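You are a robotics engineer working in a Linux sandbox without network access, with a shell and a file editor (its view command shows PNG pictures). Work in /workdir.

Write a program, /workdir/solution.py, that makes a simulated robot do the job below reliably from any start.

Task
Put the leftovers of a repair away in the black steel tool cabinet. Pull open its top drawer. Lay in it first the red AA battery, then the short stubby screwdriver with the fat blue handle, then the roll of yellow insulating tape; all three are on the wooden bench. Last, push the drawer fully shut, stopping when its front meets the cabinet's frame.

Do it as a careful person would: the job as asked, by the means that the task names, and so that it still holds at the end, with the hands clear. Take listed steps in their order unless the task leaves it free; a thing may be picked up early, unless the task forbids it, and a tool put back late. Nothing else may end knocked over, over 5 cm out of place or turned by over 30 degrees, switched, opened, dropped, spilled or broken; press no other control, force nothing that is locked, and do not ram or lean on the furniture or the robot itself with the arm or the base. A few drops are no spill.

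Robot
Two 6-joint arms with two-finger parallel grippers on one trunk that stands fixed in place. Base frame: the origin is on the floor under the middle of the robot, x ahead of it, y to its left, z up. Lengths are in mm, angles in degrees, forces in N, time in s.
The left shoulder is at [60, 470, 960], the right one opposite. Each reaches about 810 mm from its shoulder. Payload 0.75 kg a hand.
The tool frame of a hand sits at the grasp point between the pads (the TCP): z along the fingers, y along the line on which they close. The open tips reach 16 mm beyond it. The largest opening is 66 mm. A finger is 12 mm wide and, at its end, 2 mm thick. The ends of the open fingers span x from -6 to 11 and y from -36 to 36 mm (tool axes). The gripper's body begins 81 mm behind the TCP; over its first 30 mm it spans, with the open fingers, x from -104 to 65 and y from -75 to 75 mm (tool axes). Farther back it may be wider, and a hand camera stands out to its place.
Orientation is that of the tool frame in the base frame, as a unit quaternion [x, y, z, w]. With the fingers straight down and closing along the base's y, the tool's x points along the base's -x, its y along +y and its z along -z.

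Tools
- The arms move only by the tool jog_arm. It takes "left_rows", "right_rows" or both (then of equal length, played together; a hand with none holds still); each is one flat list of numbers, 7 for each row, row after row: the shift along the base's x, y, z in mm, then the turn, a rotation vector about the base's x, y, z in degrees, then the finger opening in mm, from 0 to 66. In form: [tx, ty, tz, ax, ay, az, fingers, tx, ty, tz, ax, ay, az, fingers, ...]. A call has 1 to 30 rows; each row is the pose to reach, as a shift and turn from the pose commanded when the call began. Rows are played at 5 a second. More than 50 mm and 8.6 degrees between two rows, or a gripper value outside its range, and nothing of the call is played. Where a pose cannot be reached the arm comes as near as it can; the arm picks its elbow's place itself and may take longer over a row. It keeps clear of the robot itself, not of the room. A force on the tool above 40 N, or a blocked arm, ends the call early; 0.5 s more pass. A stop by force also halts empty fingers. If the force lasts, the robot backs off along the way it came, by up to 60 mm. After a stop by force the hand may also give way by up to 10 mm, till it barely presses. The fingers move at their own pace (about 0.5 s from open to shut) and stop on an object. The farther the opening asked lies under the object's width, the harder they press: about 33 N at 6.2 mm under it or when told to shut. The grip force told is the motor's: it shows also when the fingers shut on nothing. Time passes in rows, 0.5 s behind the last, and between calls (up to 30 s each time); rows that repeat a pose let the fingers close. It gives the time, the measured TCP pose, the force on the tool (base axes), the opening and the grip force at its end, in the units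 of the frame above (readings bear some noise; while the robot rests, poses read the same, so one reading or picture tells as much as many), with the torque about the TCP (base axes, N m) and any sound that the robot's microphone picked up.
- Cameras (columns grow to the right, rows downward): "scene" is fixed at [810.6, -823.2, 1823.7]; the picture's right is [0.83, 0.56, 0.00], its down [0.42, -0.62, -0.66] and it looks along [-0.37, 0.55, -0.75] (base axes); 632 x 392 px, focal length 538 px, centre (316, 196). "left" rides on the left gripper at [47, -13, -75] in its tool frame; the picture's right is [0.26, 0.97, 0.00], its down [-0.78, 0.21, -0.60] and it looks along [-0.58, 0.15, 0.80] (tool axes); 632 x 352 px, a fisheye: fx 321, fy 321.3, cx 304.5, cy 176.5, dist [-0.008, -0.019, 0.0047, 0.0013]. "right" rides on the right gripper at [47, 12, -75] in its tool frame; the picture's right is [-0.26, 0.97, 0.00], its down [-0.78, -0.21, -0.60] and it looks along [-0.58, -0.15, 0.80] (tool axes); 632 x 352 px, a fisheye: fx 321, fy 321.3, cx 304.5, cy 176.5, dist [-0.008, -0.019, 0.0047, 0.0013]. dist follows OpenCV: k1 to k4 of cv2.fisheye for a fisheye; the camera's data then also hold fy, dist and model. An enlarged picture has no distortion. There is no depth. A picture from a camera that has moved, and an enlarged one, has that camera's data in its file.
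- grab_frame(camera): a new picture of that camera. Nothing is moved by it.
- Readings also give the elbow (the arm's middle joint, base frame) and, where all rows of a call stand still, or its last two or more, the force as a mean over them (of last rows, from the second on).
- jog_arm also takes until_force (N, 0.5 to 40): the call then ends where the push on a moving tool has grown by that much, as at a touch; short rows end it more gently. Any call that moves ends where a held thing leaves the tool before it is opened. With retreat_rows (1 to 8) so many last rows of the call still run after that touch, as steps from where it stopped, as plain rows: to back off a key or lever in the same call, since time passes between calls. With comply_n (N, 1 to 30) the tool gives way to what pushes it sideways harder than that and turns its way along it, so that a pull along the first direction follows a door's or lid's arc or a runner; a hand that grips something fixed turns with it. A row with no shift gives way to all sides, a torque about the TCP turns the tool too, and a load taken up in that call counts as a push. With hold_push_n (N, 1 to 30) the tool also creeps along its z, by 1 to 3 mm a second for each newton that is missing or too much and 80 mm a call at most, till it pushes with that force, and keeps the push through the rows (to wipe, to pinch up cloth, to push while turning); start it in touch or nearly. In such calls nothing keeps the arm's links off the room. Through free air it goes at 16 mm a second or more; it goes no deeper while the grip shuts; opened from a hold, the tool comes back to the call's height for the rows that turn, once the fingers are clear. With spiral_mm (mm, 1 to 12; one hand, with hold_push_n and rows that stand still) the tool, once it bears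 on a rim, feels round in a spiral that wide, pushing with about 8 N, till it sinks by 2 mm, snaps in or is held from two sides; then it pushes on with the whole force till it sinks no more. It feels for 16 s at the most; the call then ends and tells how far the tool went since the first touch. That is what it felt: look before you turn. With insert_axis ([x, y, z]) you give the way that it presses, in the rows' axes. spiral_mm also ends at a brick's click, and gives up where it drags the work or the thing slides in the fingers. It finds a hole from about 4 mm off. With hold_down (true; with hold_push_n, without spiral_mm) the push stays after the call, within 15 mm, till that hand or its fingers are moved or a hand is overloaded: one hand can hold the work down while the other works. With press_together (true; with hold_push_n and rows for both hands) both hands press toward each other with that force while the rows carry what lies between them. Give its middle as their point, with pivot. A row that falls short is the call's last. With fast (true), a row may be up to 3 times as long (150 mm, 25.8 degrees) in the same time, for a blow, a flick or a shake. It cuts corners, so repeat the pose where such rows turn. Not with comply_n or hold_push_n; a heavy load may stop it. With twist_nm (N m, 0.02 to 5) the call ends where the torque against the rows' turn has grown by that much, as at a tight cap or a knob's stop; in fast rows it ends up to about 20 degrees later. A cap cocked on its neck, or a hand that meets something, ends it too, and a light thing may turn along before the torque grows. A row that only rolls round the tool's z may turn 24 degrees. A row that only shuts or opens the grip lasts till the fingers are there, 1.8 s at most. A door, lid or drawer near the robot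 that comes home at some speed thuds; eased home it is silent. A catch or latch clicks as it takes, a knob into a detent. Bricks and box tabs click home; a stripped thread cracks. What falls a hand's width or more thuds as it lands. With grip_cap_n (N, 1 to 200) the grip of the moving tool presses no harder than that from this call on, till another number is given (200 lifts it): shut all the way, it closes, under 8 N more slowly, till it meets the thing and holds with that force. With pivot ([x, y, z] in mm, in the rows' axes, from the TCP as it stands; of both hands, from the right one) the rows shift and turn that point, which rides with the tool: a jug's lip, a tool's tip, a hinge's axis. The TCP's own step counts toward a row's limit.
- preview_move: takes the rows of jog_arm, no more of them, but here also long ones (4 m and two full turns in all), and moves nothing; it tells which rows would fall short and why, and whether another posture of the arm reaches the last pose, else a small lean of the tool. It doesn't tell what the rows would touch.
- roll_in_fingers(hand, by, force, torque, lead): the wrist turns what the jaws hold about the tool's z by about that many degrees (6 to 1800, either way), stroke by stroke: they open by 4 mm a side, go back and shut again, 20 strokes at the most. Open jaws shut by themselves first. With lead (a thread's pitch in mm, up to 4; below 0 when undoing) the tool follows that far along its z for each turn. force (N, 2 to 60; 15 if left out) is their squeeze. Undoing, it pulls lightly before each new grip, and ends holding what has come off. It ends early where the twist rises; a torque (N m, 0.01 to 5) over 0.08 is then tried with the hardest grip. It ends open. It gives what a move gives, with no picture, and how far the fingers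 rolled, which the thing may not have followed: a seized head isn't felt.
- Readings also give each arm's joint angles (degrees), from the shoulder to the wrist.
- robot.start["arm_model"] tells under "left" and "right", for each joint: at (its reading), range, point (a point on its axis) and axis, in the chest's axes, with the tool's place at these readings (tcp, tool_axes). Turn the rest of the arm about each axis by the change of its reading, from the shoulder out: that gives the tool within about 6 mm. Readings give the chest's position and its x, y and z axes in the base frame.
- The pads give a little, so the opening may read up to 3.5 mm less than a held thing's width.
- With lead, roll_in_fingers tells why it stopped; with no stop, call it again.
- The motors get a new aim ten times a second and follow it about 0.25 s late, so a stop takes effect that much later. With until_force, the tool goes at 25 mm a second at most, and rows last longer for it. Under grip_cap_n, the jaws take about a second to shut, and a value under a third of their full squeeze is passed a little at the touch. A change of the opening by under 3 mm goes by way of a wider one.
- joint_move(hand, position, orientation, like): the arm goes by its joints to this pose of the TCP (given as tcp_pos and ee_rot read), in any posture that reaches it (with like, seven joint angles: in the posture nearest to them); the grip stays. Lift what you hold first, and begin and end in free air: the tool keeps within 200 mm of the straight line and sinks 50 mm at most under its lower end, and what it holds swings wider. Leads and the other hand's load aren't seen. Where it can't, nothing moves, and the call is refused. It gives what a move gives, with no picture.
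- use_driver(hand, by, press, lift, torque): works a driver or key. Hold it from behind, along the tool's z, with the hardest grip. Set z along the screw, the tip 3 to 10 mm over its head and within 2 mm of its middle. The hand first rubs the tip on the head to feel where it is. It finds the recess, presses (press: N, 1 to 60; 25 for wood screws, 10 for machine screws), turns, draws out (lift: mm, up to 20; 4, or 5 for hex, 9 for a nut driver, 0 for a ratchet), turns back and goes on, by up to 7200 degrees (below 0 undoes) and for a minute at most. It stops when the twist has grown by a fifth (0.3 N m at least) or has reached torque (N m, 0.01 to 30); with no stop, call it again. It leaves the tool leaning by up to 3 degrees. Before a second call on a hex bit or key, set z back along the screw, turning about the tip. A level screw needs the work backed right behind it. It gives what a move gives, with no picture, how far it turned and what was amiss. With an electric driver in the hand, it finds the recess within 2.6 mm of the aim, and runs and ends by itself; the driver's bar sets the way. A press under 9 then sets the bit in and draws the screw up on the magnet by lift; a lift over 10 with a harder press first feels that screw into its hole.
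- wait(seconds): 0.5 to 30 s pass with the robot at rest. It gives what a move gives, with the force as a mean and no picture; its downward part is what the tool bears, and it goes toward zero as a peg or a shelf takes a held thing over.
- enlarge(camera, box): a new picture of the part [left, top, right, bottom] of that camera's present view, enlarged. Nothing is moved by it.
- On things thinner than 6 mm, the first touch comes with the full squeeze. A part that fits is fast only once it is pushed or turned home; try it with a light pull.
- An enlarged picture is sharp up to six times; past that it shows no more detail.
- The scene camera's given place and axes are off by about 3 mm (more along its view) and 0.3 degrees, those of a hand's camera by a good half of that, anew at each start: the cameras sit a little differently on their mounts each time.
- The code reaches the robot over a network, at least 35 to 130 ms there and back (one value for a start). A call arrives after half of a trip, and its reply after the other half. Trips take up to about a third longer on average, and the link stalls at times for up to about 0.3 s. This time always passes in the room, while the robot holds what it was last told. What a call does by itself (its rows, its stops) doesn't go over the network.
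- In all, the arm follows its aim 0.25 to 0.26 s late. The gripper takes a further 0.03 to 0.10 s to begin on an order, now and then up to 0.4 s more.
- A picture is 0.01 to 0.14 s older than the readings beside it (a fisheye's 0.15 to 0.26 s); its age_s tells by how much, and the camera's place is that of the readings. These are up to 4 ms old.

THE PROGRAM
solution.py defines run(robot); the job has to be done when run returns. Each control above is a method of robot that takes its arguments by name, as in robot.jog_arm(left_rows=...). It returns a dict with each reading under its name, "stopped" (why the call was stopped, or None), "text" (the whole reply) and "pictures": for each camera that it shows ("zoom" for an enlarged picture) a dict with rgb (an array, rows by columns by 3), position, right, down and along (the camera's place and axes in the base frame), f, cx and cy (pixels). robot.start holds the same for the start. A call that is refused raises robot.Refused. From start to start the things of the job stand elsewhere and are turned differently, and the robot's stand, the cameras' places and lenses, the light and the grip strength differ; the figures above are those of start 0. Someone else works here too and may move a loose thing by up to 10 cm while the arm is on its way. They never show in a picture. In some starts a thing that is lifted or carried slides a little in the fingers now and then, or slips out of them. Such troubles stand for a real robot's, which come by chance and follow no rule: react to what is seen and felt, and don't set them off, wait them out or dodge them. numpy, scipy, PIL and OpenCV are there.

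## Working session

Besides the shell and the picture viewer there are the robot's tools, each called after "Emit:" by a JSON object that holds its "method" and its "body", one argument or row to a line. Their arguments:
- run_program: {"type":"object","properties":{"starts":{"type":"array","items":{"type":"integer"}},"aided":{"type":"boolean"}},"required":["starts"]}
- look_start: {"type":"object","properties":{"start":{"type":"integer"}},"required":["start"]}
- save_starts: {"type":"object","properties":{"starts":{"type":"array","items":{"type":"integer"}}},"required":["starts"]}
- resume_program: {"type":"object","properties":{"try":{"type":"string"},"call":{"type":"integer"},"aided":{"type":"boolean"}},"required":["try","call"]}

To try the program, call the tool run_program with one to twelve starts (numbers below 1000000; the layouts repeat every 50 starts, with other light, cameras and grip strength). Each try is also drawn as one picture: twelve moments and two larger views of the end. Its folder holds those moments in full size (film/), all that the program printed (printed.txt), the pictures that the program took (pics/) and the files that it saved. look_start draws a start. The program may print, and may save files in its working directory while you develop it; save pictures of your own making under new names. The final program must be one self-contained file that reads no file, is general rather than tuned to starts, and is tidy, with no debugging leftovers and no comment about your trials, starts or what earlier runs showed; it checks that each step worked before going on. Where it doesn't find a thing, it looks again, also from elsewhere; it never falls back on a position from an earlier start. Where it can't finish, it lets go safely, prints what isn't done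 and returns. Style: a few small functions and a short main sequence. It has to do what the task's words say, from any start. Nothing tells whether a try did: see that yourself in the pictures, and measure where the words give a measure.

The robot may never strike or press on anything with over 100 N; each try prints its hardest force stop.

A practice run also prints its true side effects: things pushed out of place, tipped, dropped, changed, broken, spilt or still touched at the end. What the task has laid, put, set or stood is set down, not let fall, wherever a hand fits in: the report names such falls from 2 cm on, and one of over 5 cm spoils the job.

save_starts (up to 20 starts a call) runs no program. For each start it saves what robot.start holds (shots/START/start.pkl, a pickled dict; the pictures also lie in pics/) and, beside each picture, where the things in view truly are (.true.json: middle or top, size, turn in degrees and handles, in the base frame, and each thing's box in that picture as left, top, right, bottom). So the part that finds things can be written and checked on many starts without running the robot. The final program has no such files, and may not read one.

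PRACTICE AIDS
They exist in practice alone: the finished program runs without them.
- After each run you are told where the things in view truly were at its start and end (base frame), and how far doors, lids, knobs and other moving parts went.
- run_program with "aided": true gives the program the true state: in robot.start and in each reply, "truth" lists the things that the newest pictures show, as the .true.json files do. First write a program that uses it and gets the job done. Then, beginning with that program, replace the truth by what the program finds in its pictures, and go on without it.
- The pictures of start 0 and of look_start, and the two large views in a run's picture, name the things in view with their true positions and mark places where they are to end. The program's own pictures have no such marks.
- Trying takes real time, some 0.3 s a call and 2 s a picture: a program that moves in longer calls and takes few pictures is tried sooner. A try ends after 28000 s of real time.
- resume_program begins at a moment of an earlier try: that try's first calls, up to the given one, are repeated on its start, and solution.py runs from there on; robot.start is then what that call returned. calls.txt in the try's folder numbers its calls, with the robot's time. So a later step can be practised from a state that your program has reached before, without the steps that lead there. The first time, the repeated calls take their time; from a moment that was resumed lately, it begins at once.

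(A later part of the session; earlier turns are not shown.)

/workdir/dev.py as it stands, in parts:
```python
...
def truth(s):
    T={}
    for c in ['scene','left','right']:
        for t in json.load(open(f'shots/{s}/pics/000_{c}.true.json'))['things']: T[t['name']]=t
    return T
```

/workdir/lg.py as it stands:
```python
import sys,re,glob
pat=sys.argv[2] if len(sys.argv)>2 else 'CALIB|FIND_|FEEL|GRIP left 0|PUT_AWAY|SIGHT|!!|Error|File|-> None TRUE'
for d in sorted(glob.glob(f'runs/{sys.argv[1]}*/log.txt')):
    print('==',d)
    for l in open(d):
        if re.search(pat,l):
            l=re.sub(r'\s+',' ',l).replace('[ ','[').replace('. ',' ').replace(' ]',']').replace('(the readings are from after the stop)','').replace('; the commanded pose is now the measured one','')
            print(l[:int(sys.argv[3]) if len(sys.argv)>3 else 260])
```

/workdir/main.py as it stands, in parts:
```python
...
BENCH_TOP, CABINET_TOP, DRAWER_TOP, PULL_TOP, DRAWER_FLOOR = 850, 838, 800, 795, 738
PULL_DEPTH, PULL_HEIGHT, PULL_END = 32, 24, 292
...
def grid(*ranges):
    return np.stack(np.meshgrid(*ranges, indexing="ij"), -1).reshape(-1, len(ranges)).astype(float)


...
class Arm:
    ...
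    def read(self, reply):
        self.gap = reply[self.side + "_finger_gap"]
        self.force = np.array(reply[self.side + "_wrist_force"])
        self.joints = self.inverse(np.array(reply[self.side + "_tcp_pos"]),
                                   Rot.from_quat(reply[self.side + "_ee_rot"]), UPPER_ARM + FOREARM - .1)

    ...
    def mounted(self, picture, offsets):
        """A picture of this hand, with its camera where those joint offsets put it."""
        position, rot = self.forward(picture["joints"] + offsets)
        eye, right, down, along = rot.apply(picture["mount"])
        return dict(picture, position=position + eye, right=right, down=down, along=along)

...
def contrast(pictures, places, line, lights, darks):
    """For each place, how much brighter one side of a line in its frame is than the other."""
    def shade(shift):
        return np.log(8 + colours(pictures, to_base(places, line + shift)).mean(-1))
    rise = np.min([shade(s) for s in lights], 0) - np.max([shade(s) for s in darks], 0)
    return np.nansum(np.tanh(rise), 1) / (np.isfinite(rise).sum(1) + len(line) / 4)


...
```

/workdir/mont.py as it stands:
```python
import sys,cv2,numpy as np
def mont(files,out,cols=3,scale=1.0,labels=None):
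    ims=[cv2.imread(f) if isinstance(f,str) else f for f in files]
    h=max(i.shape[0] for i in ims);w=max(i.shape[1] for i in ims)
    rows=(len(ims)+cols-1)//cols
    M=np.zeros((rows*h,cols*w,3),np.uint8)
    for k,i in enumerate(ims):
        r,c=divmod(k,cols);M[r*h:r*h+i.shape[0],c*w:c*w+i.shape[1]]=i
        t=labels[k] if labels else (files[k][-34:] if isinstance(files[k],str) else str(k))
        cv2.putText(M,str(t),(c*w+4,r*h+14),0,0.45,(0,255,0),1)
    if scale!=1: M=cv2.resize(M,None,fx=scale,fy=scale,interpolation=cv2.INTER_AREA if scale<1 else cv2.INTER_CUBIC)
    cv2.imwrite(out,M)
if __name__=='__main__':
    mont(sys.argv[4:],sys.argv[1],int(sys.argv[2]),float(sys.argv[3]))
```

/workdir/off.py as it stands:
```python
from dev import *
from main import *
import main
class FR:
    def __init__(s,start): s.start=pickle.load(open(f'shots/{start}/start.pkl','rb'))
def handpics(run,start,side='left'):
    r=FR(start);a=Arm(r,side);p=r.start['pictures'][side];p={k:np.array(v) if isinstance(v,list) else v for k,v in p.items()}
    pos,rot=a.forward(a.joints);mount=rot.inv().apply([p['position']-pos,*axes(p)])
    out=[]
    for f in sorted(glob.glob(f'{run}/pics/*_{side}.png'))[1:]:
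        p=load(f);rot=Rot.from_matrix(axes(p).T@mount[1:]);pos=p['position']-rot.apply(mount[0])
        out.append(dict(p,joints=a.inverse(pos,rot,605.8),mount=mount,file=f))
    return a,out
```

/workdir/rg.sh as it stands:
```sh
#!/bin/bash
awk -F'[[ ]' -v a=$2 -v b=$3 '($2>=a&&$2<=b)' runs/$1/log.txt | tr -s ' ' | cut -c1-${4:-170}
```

```bash
cd /workdir && python3 lg.py 015_ 'CALIB|FIND_|FEEL|PUT_AWAY|!!|Error|File|GRIP' 230; ls runs/015_start4 runs/015_start19
```

```text
== runs/015_start0/log.txt
[3 6s] FIND_CABINET (.,.) [620 -220 0 0.] 240 12 -> [544.1 -310.1 0 -0.2] ('TRUE [544.0, -315.0, 782.0] 0.0', '(0.63,1.09)') 
[29 34s] CALIBRATE [1.1 -0.8 0.5 -2.1 1.9 4.1] 14 sightings 
[39 48s] FIND_CABINET (.,.,.) [544.1 -310.1 0 -0.2] 60 6 -> [552.3 -313.9 0 0.3] ('TRUE [544.0, -315.0, 782.0] 0.0', '(0.49,0.98)') 
[55 78s] jog r 1 [2.8 0 0] -> [549.1 -172 772.7] F [-7 -2 3] gap 62.1 q [104 -152 62 80] !! ['stopped in row 1 (right hand): the force on the tool passed its limit at 40 N '] 
[57 80s] FEEL right [60 0.3 0] -> True at [549.2 -172.1 772.7 106 -81 -0.9] 
[60 83s] GRIP right 0 -> None 25.0 
[63 89s] GRIP right 62 -> None 61.3 
[66 95s] GRIP right 0 -> None 0.0 
[97 150s] FIND_SLIDE [..] [552.3 -313.9 0 0.3] 320.19 -> 304.19 TRUE [252.0, -315.0, 782.0] 292.2 
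 File "solution.py", line 957, in run 
 File "solution.py", line 899, in run 
 File "solution.py", line 855, in open_drawer 
NameError: name 'FAR' is not defined 
== runs/015_start19/log.txt
[3 5s] FIND_CABINET (.,.) [620 -220 0 0.] 240 12 -> [695 -265.9 0 0.2] ('TRUE [694.0, -265.0, 782.0] 0.0', '(0.66,1.11)') 
[29 34s] CALIBRATE [0.1 0.3 -0.2 -1 0.1 -0.7] 19 sightings 
[39 48s] FIND_CABINET (.,.,.) [695 -265.9 0 0.2] 60 6 -> [691.5 -266.1 0 -2.1] ('TRUE [694.0, -265.0, 782.0] 0.0', '(0.39,0.99)') 
[61 83s] jog r 1 [2.8 -0.1 0] -> [712 -169.3 778.7] F [-10 -3 1] gap 62.2 q [62 -152 36 70] !! ['stopped in row 1 (right hand): the force on the tool passed its limit at 40 N '] 
[62 84s] jog r 1 [2.8 -0.1 0] -> [711.9 -169.2 778.7] F [-11 -4 2] gap 62.2 q [62 -152 36 70] !! ['stopped in row 1 (right hand): the force on the tool passed its limit at 40 N '] 
[63 85s] jog r 1 [2.8 -0.1 0] -> [711.8 -169 778.7] F [-10 -4 2] gap 62.2 q [62 -152 36 70] !! ['stopped in row 1 (right hand): the force on the tool passed its limit at 40 N '] 
[64 86s] jog r 1 [2.8 -0.1 0] -> [711.7 -169 778.8] F [-8 -4 3] gap 62.2 q [62 -152 37 70] !! ['stopped in row 1 (right hand): the force on the tool passed its limit at 40 N '] 
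[64 86s] FEEL right [60 -2.2 0] -> True at [711.7 -169 778.8 99.6 -81.7 3.2] 
[68 91s] GRIP right 0 -> None 26.2 
[71 99s] GRIP right 62 -> None 62.2 
[74 105s] GRIP right 0 -> None 0.0 
[102 158s] FIND_SLIDE [..] [691.5 -266.1 0 -2.1] 409.34 -> None TRUE [287.0, -265.0, 782.0] 407.1 
[105 167s] GRIP right 14.00 -> None 14.2 
== runs/015_start4/log.txt
[3 5s] FIND_CABINET (.,.) [620 -220 0 0.] 240 12 -> [639.5 -212.9 0 1] ('TRUE [644.0, -215.0, 782.0] 0.0', '(0.38,1.13)') 
[29 32s] CALIBRATE [0.2 0.3 -0.2 -1 -0.1 1.2] 16 sightings 
[39 46s] FIND_CABINET (.,.,.) [639.5 -212.9 0 1] 60 6 -> [639.2 -214.3 0 -2] ('TRUE [644.0, -215.0, 782.0] 0.0', '(0.46,0.97)') 
[59 78s] jog r 1 [2.8 -0.1 0] -> [650.1 -169.2 780.7] F [-3 0 -1] gap 62.6 q [81 -152 48 74] !! ['stopped in row 1 (right hand): the force on the tool passed its limit at 40 N '] 
[61 80s] jog r 1 [2.8 -0.1 0] -> [650 -169 780.7] F [-3 0 0] gap 62.6 q [81 -152 48 74] !! ['stopped in row 1 (right hand): the force on the tool passed its limit at 40 N '] 
[61 80s] FEEL right [60 -2.1 0] -> True at [650 -169 780.7 97.8 -81.6 4.7] 
[65 84s] GRIP right 0 -> None 24.5 
[68 92s] GRIP right 62 -> None 62.2 
[71 98s] GRIP right 0 -> None 0.0 
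[98 149s] FIND_SLIDE [..] [639.2 -214.3 0 -2] 408.83 -> None TRUE [236.0, -215.0, 782.0] 408.3 
[100 157s] GRIP right 14.00 -> None 13.7 
runs/015_start19:
calls.txt
film
film.png
log.txt
ov003_cab.png
ov039_cab.png
ov102_slide.png
pics
printed.txt
solution.py

runs/015_start4:
calls.txt
film
film.png
log.txt
ov003_cab.png
ov039_cab.png
ov098_slide.png
pics
printed.txt
solution.py
```

View /workdir/runs/015_start4/ov098_slide.png

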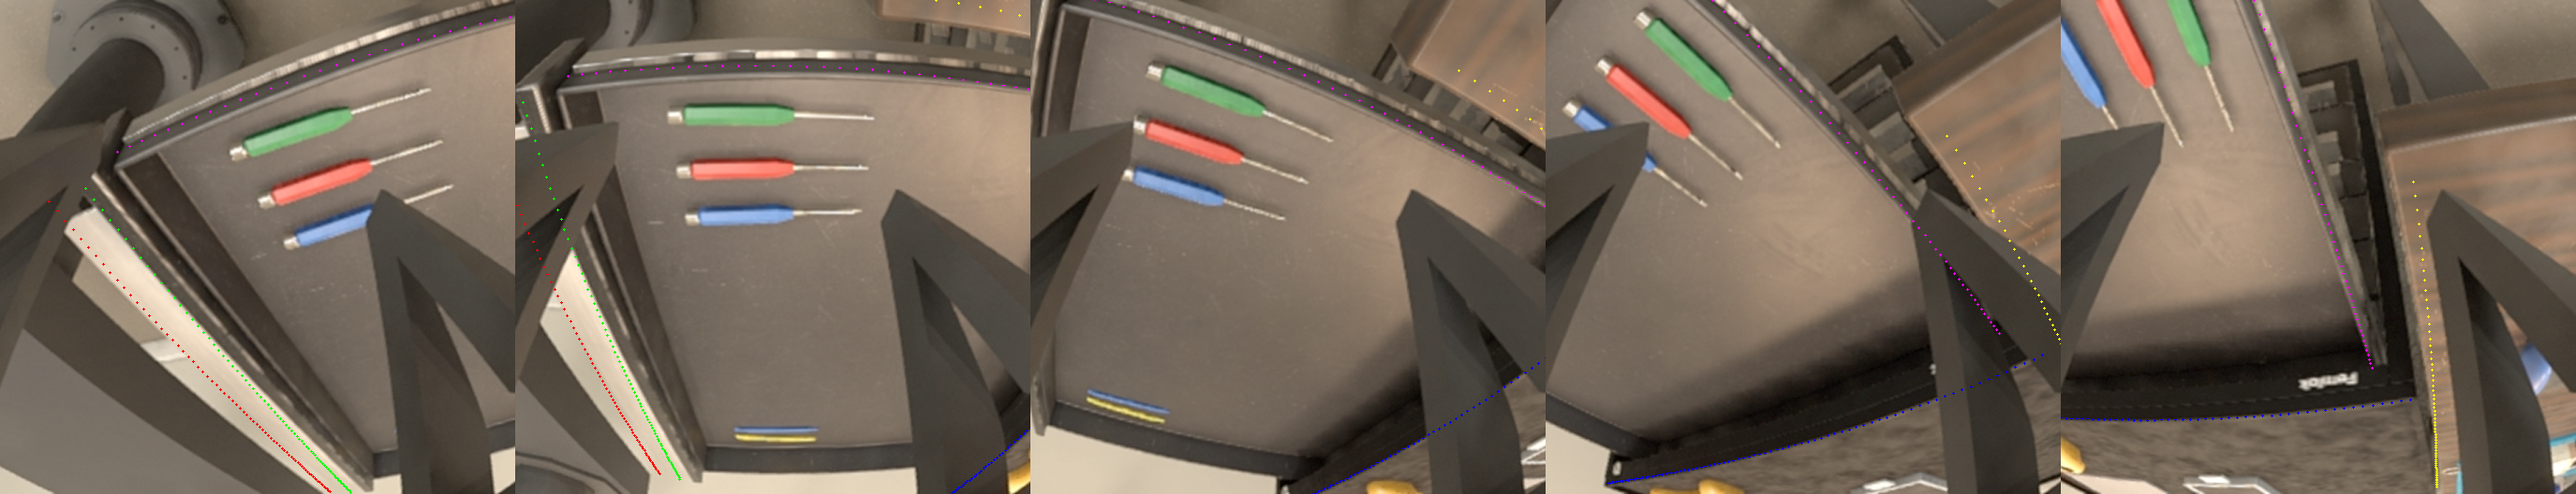

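View /workdir/runs/015_start4/ov039_cab.png

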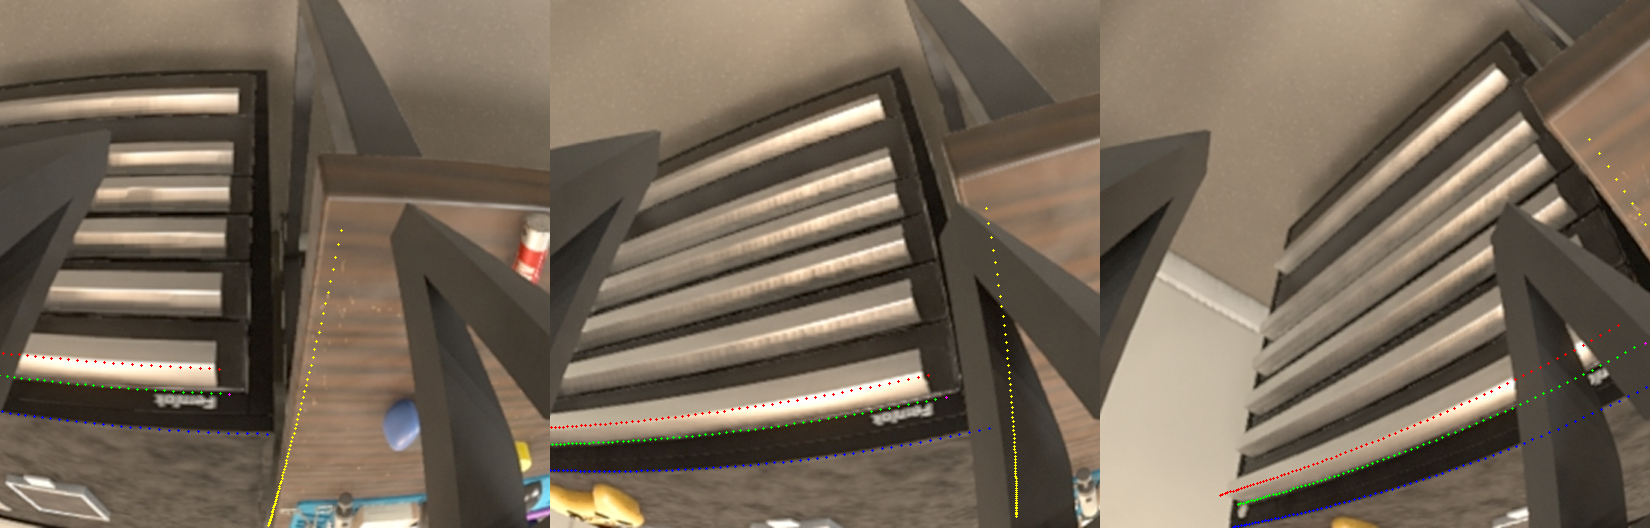

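```bash
cd /workdir && ./rg.sh 015_start4 40 80 200; ./rg.sh 015_start0 62 84 170
```

```text
[40 54s] jog l 30 [-32.5 478.6 94.3] -> [ 353.4 582.9 1037.3] F [16 5 4] gap 66.1 q [104 -1 83 -21]
[41 54s] jog l 1 [-15.6 8.9 -6.9] -> [ 336.2 591.3 1032.8] F [15 6 4] gap 66.1 q [107 -1 84 -22]
[42 61s] jog r 30 [ 182.3 333.9 -106.4] -> [ 517.7 -259.5 929.7] F [-9 -8 3] gap 61.8 q [115 -97 43 35]
[43 63s] jog r 8 [ 53.6 89.4 -19.1] -> [ 569.5 -166.8 908.2] F [-12 -9 6] gap 61.8 q [ 106 -144 47 68]
[44 65s] jog r 7 [ -2.4 -1.4 -134.9] -> [ 567.5 -170.7 773.2] F [-10 -8 10] gap 61.8 q [ 100 -150 60 77]
[45 66s] jog r 2 [ 7.1 6.2 26.1] -> [ 570.3 -167.3 777.1] F [-6 -4 -6] gap 61.8 q [ 99 -150 60 77]
[46 67s] jog r 1 [ 0.7 -0.1 5.2] -> [ 573. -167.5 782.8] F [-4 -5 -5] gap 61.8 q [ 98 -150 61 77]
[47 67s] jog r 1 [-1.9 0.2 -0.5] -> [ 572.5 -166.4 784.1] F [ 5 2 -10] gap 61.8 q [ 98 -149 61 77]
[47 67s] SETTLE right [ 570.8 -167.6 783. 103. -82. 0. ] -> None off [ 1.7 1.2 1.1 -0. -1.6 -0.4]
[48 69s] jog r 4 [ 23.7 -8.7 -25.8] -> [ 597. -171.5 779.3] F [-12 -9 10] gap 61.8 q [ 94 -152 56 76]
[49 70s] jog r 5 [29. 1.4 2.7] -> [ 625.8 -170.1 782. ] F [-14 -9 10] gap 61.8 q [ 88 -152 51 75]
[50 71s] jog r 1 [ 2.8 -0.1 0. ] -> [ 629. -170.2 781.8] F [-14 -8 10] gap 61.8 q [ 87 -152 51 75]
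[51 72s] jog r 1 [ 2.8 -0.1 0. ] -> [ 631.4 -170.1 781.9] F [-15 -8 9] gap 61.8 q [ 86 -152 50 75]
[52 73s] jog r 1 [ 2.8 -0.1 0. ] -> [ 634.4 -171. 781.5] F [-14 -9 10] gap 61.8 q [ 86 -153 50 75]
[53 74s] jog r 1 [ 2.8 -0.1 0. ] -> [ 637. -171.1 781. ] F [-16 -8 10] gap 61.8 q [ 85 -153 50 75]
[54 74s] jog r 1 [ 2.8 -0.1 0. ] -> [ 640. -169.8 781.2] F [-16 -9 9] gap 61.8 q [ 84 -153 49 74]
[55 75s] jog r 1 [ 2.8 -0.1 0. ] -> [ 642.1 -169.7 780.7] F [-14 -9 11] gap 61.8 q [ 83 -153 49 74]
[56 76s] jog r 1 [ 2.8 -0.1 0. ] -> [ 645.4 -170.2 781.2] F [-15 -9 10] gap 61.8 q [ 83 -153 48 74]
[57 76s] jog r 1 [ 2.8 -0.1 0. ] -> [ 647.4 -169.8 780.5] F [-15 -9 10] gap 61.8 q [ 82 -153 48 74]
[58 77s] jog r 1 [ 2.8 -0.1 0. ] -> [ 649.8 -169.5 780.8] F [-25 -13 13] gap 61.9 q [ 81 -153 48 74]
[59 78s] jog r 1 [ 2.8 -0.1 0. ] -> [ 650.1 -169.2 780.7] F [-3 0 -1] gap 62.6 q [ 81 -152 48 74] !! ['stopped in row 1 (right hand): the force on the tool passed its limit at 40 N (the readings are f
[60 79s] jog r 1 [ 2.8 -0.1 0. ] -> [ 650. -169.3 780.7] F [-18 -7 4] gap 62.6 q [ 81 -152 48 74]
[61 80s] jog r 1 [ 2.8 -0.1 0. ] -> [ 650. -169. 780.7] F [-3 0 0] gap 62.6 q [ 81 -152 48 74] !! ['stopped in row 1 (right hand): the force on the tool passed its limit at 40 N (the readings are from
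[61 80s] FEEL right [60. -2.1 0. ] -> True at [ 650. -169. 780.7 97.8 -81.6 4.7]
[62 81s] jog r 3 [-3.8 5.1 29.7] -> [ 645.1 -167.9 793.1] F [ 17 9 -14] gap 61.9 q [ 83 -153 49 74]
[63 82s] jog r 1 [ -8.4 -5. -28.8] -> [ 641.8 -168.3 790.5] F [8 3 1] gap 61.9 q [ 84 -153 50 75]
[64 83s] jog r 1 [ 0. -4.3 -5.6] -> [ 640.7 -170. 785.6] F [4 4 1] gap 61.9 q [ 84 -153 49 75]
[64 83s] SETTLE right [ 641. -170. 783. 103. -82. 0.] -> None off [-0.3 0. 2.6 -1.3 0.5 1.6]
[65 84s] jog r 3 [0. 0. 0.] -> [ 639.7 -171.3 781.5] F [6 4 0] gap 24.5 q [ 84 -153 48 74]
[65 84s] GRIP right 0 -> None 24.5
[66 86s] jog r 6 [-18.6 8.4 26.7] -> [ 619.3 -171.3 781.5] F [ 18 9 -20] gap 24.4 q [ 89 -152 53 75]
[67 90s] jog r 19 [-189.8 9.2 -3.5] -> [ 436.2 -172. 782.1] F [ 12 2 -27] gap 24.4 q [ 120 -135 75 82]
[68 92s] jog r 3 [0. 0. 0.] -> [ 431.5 -159.1 795.9] F [ 4 4 -11] gap 62.2 q [ 121 -136 75 83]
[68 92s] GRIP right 62 -> None 62.2
[69 94s] jog r 6 [-44.7 -8.7 -31.2] -> [ 388.8 -160.3 782.3] F [3 7 3] gap 62.2 q [ 132 -162 83 91]
[70 96s] jog r 10 [ 2.9 3.5 156.4] -> [ 390.5 -157.7 927.8] F [ 6 9 -12] gap 62.2 q [ 140 -159 62 83]
[71 98s] jog r 3 [0. 0. 0.] -> [ 390.4 -158.2 927.3] F [ 5 9 -12] gap 0.0 q [ 140 -159 61 83]
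[71 98s] GRIP right 0 -> None 0.0
[72 105s] jog r 30 [ 88.7 -70.6 -19.4] -> [ 476.5 -229.9 916.3] F [-15 -13 -3] gap 0.0 q [ 79 -26 77 14]
[73 108s] jog r 12 [ 39.5 -25.8 3.9] -> [ 516.5 -256.1 911.9] F [-3 -1 -2] gap 0.0 q [69 0 79 28]
[74 110s] jog r 11 [ -4.7 -1.6 -145. ] -> [ 514.5 -255.1 779.3] F [4 1 4] gap 0.0 q [78 0 60 28]
[75 111s] jog r 1 [ 4.2 0.7 18. ] -> [ 511.9 -258.6 775. ] F [20 10 -7] gap 0.0 q [79 0 59 27]
[76 112s] jog r 1 [3.9 4. 5.9] -> [ 513.8 -257.9 777.4] F [-3 -2 -7] gap 0.0 q [78 0 59 27]
[77 113s] jog r 1 [2.6 2.4 5.7] -> [ 516.5 -254.4 783.5] F [-4 -2 -7] gap 0.0 q [77 0 60 28]
[77 113s] SETTLE right [ 516. -255.7 788. -2. 0. 0. ] -> None off [ 0.5 1.3 -4.5 -0.3 -0.5 -0.8]
[78 118s] jog r 27 [-208.6 7.6 2.3] -> [ 318.2 -247.1 801. ] F [16 9 -9] gap 0.0 q [123 -2 39 44]
[79 121s] jog r 11 [-27.9 0.9 -8.3] -> [ 294.1 -245.9 800.9] F [14 4 5] gap 0.0 q [128 -1 36 47]
[80 122s] jog r 3 [12.5 -3.1 -3. ] -> [ 298.6 -246.1 799.1] F [-11 -8 2] gap 0.0 q [126 2 38 44]
[62 87s] jog r 9 [-86.1 -0.7 -1.4] -> [ 431.2 -170.2 784.6] F [ 10 11 -19] gap 24.4 q [ 123 -141 76 86]
[63 89s] jog r 3 [0. 0. 0.] -> [ 430.3 -170.3 784.2] F [ 0 0 -4] gap 61.3 q [ 123 -141 76 86]
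[63 89s] GRIP right 62 -> None 61.3
[64 91s] jog r 6 [-41.7 -3.5 -4.8] -> [ 391.1 -170.8 793.4] F [ 4 6 -8] gap 61.3 q [ 134 -166 85 90]
[65 94s] jog r 9 [ 2.8 3.1 144.8] -> [ 395.5 -165.4 935.7] F [ 6 8 -13] gap 61.3 q [ 141 -165 64 84]
[66 95s] jog r 3 [0. 0. 0.] -> [ 395.9 -166.4 936.6] F [ 5 8 -8] gap 0.0 q [ 141 -165 63 84]
[66 95s] GRIP right 0 -> None 0.0
[67 102s] jog r 30 [ 95.1 -67.8 -22.8] -> [ 488.1 -234.8 919.8] F [-14 -12 -2] gap 0.0 q [ 76 -27 78 10]
[68 105s] jog r 12 [ 41.7 -25.5 -2.8] -> [ 529.5 -260.5 912.8] F [-13 -6 -4] gap 0.0 q [65 0 81 25]
[69 107s] jog r 11 [ -3.2 -1.3 -140.6] -> [ 527.9 -261.7 781. ] F [1 2 5] gap 0.0 q [74 0 61 24]
[70 108s] jog r 1 [ 6.6 3.5 21.5] -> [ 527.7 -260.2 780.5] F [11 6 -7] gap 0.0 q [75 0 61 23]
[71 109s] jog r 1 [2.7 0.2 5.8] -> [ 528.3 -260.4 783.1] F [-2 0 -8] gap 0.0 q [74 0 62 23]
[72 110s] jog r 1 [1.6 1.9 4.7] -> [ 530.9 -260.7 787.7] F [-1 -1 -9] gap 0.0 q [73 0 63 24]
[72 110s] SETTLE right [ 530.1 -260.1 788. 0.3 0. 0. ] -> None off [ 0.8 -0.6 -0.3 -0.3 -0.5 -0.9]
[73 116s] jog r 28 [-221.5 -0.2 -3. ] -> [ 319. -260.2 801.3] F [15 7 -8] gap 0.0 q [125 -1 38 40]
[74 118s] jog r 11 [-28.3 -0.5 -10.5] -> [ 296.8 -259.5 801. ] F [ 9 -1 5] gap 0.0 q [129 -1 36 42]
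[75 120s] jog r 3 [12.8 -2.8 -3.2] -> [ 298.8 -259.6 800.3] F [-12 -8 12] gap 0.0 q [127 1 38 40]
[76 121s] jog r 2 [ 9.9 -1.8 -2.4] -> [ 310.1 -259.7 800.4] F [-12 -8 16] gap 0.0 q [125 1 39 39]
[77 121s] jog r 1 [-1.8 -1.2 -2.2] -> [ 312.9 -259.9 800.5] F [ 0 2 26] gap 0.0 q [125 0 38 40]
[78 122s] jog r 1 [-4.2 -1.6 -2.2] -> [ 312.7 -259.9 800.6] F [ 5 2 26] gap 0.0 q [126 0 38 40]
[78 122s] SETTLE right [ 308.8 -261.4 798. 0.3 0. 0. ] -> None off [ 3.9 1.5 2.6 -0.2 0.6 1.1]
[79 124s] jog r 8 [ 3.2 2.7 133.1] -> [ 308.3 -264.1 910.2] F [ 1 -1 -10] gap 0.0 q [119 -1 60 40]
[80 125s] jog r 1 [4.9 3.2 9.9] -> [ 312.2 -260.4 921.3] F [ 0 0 -9] gap 0.0 q [118 0 61 40]
[81 129s] jog r 18 [ 25.3 -329.4 109.9] -> [ 341. -584.3 1031. ] F [ 1 0 -8] gap 0.0 q [107 1 84 -23]
[82 136s] jog l 30 [ 132.1 -447.9 -78.9] -> [479.3 152.5 955.3] F [-18 14 -6] gap 66.1 q [ 58 4 86 -61]
[83 138s] jog l 9 [ -95.2 -154.5 -41.4] -> [383.1 -3. 914.8] F [-17 24 -4] gap 66.1 q [ 42 6 88 -73]
```

```bash
cd /workdir && cat dev.py | head -40; ls runs; ls runs/015_start4/pics; cat > t20.py <<'EOF'
from off import *
import re,sys
np.set_printoptions(suppress=True,precision=2,linewidth=200)
for run in sorted(glob.glob('runs/01[2345]_start*')):
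    st=int(run.split('start')[1]); log=open(run+'/log.txt').read()
    m=re.search(r'CALIBRATE.*?\[(.*?)\]',log)
    if not m: continue
    off=np.array(m.group(1).split(),float)
    a,P=handpics(run,st)
    P=[a.mounted(p,off) for p in P]
    print(run,off,len(P),[os.path.basename(p['file'])[:3] for p in P][:17])
    print(re.findall(r'FIND_.*-> (.*)',log)[:3])
EOF
python3 -c "import os" ; sed -i 's/import re,sys/import re,sys,os/' t20.py; python3 t20.py
```

```text
import json,cv2,numpy as np,pickle,glob
from mont import mont
np.set_printoptions(suppress=True,precision=1,linewidth=200)
def load(f):
    p={k:(np.array(v) if isinstance(v,list) else v) for k,v in json.load(open(f[:-4]+'.json')).items()}
    p['rgb']=cv2.imread(f)[...,::-1].copy();return p
def truth(s):
    T={}
    for c in ['scene','left','right']:
        for t in json.load(open(f'shots/{s}/pics/000_{c}.true.json'))['things']: T[t['name']]=t
    return T
002_start1
003_start5
003_start6
004_start6
005_start6
006_start6
007_start8
008_start0
008_start1
008_start14
008_start2
008_start7
008_start8
009_start0
010_start0
011_start0
012_start0
013_start0
014_start0
014_start19
014_start4
015_start0
015_start19
015_start4
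000_left.json
000_left.png
000_right.json
000_right.png
000_scene.json
000_scene.png
001_scene.json
001_scene.png
003_scene.json
003_scene.png
004_scene.json
004_scene.png
005_zoom.json
005_zoom.png
009_left.json
009_left.png
012_left.json
012_left.png
016_left.json
016_left.png
019_left.json
019_left.png
023_left.json
023_left.png
026_left.json
026_left.png
030_left.json
030_left.png
033_left.json
033_left.png
038_left.json
038_left.png
042_left.json
042_left.png
045_left.json
045_left.png
105_left.json
105_left.png
108_left.json
108_left.png
111_left.json
111_left.png
115_left.json
115_left.png
118_left.json
118_left.png
runs/012_start0 [ 0.8 -1.1  0.7 -2.   1.8  4.2] 34 ['009', '012', '016', '019', '023', '026', '030', '034', '038', '041', '045', '090', '093', '097', '100', '103', '111']
["[ 544.1 -310.1    0.    -0.2] ('TRUE [544.0, -315.0, 782.0] 0.0', '(0.63,1.09)')", "[ 551.8 -317.3    0.     0.1] ('TRUE [544.0, -315.0, 782.0] 0.0', '(0.47,0.97)')", '312.84 TRUE [249.0, -315.0, 782.0] 294.7']Traceback (most recent call last):
  File "/workdir/t20.py", line 5, in <module>
    st=int(run.split('start')[1]); log=open(run+'/log.txt').read()
                                       ~~~~^^^^^^^^^^^^^^^^
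FileNotFoundError: [Errno 2] No such file or directory: 'runs/013_start0/log.txt'
```

```bash
cd /workdir && cat > t20.py <<'EOF'
from off import *
import re,sys,os
np.set_printoptions(suppress=True,precision=2,linewidth=200)
def ps(pictures,places,lo,hi):
    places = places + [0,0,DRAWER_TOP,0]
    return contrast(pictures, places, grid([PULL_DEPTH], range(lo, hi, 6), [0]),[[-3, 0, 0]], grid([3, 28, 52], [0], [0]))
for run in sorted(glob.glob('runs/01[45]_start*')):
    st=int(run.split('start')[1]); log=open(run+'/log.txt').read()
    m=re.search(r'CALIBRATE.*?\[(.*?)\]',log)
    if not m: continue
    off=np.array(m.group(1).split(),float)
    a,P=handpics(run,st)
    P=[a.mounted(p,off) for p in P]
    H=np.r_[truth(st)['top drawer cabinet drawer']['handles'][0][:2],0,0]
    print(run,off,H,re.findall(r'FIND_SLIDE.*-> (.*)',log)[:1])
    for k in (8,9,10,11,12):
      out=[]
      for lo,hi in (-200,-80),(-80,40),(40,160),(160,280):
        xs=np.arange(-30,30,.5)-(0 if k<11 else float(re.findall(r'FIND_SLIDE.*\] ([\d.]+)\s*\n',log)[0]))
        s=ps([P[k]],H+np.outer(xs,[1,0,0,0]),lo,hi); out.append(f'{xs[s.argmax()]-xs[60]:6.1f}({s.max():.2f})')
      print('  ',k,*out)
EOF
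python3 t20.py
```

```text
runs/014_start0 [ 1.1 -0.8  0.6 -2.1  1.8  4.1] [ 544. -315.    0.    0.] ['327.40 TRUE [231.0, -315.0, 782.0] 312.9']
   8  -30.0(0.00)  -30.0(0.00)  -30.0(0.00)    7.5(0.45)
   9  -30.0(0.00)   11.5(0.39)    5.5(0.48)    7.0(0.42)
   10   12.0(0.54)    8.5(0.56)    6.0(0.55)    2.5(0.30)
   11   -4.0(0.47)   -4.0(0.56)   -6.0(0.62)   -7.0(0.59)
   12   -3.5(0.49)   -4.0(0.57)   -5.0(0.61)   11.0(0.08)
runs/014_start19 [ 0.1  0.3 -0.4 -1.   0.4 -0.7] [ 694. -265.    0.    0.] ['404.41 TRUE [287.0, -265.0, 782.0] 406.5']
   8  -30.0(0.00)  -30.0(0.00)    2.5(0.45)  -11.0(0.29)
   9   -6.0(0.41)   -3.0(0.44)    0.5(0.48)  -12.0(0.28)
   10   -5.5(0.43)   -2.0(0.44)   -9.0(0.39)  -30.0(0.00)
   11  -21.5(0.00)  -28.5(0.00)   -2.5(0.60)   -2.5(0.63)
   12   -3.0(0.54)   -2.0(0.60)   -1.5(0.64)   -1.5(0.57)
runs/015_start0 [ 1.1 -0.8  0.5 -2.1  1.9  4.1] [ 544. -315.    0.    0.] ['304.19 TRUE [252.0, -315.0, 782.0] 292.2']
   8  -30.0(0.00)  -30.0(0.00)  -30.0(0.00)    8.0(0.46)
   9  -30.0(0.00)   12.0(0.39)    8.0(0.47)    9.0(0.47)
   10   11.0(0.52)    9.0(0.57)    6.0(0.57)    2.0(0.29)
   11   -2.5(0.47)   -3.5(0.56)   -4.5(0.62)   -4.5(0.57)
   12   -3.0(0.47)   -3.5(0.54)   -4.5(0.58)   -5.5(0.36)
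runs/015_start19 [ 0.1  0.3 -0.2 -1.   0.1 -0.7] [ 694. -265.    0.    0.] ['None TRUE [287.0, -265.0, 782.0] 407.1']
   8  -30.0(0.00)  -30.0(0.00)    3.0(0.47)  -12.0(0.32)
   9   -4.5(0.44)   -2.5(0.44)    0.5(0.46)  -13.5(0.29)
   10   -7.0(0.43)   -5.5(0.44)   -8.5(0.40)  -30.0(0.00)
   11  -26.5(0.00)  -27.0(0.00)   -2.0(0.55)   -1.5(0.64)
   12   -1.5(0.52)   -1.0(0.60)   -0.5(0.64)    1.0(0.58)
runs/015_start4 [ 0.2  0.3 -0.2 -1.  -0.1  1.2] [ 644. -215.    0.    0.] ['None TRUE [236.0, -215.0, 782.0] 408.3']
   8  -30.0(0.00)  -30.0(0.00)    1.5(0.32)    2.5(0.48)
   9   -4.5(0.34)   -6.5(0.46)   -0.5(0.47)    2.0(0.45)
   10  -10.0(0.45)   -5.5(0.48)   -7.5(0.42)  -30.0(0.00)
   11    3.5(0.40)    4.5(0.58)    4.0(0.66)    1.5(0.63)
   12    4.0(0.50)    3.5(0.59)    3.0(0.65)    4.0(0.30)
```

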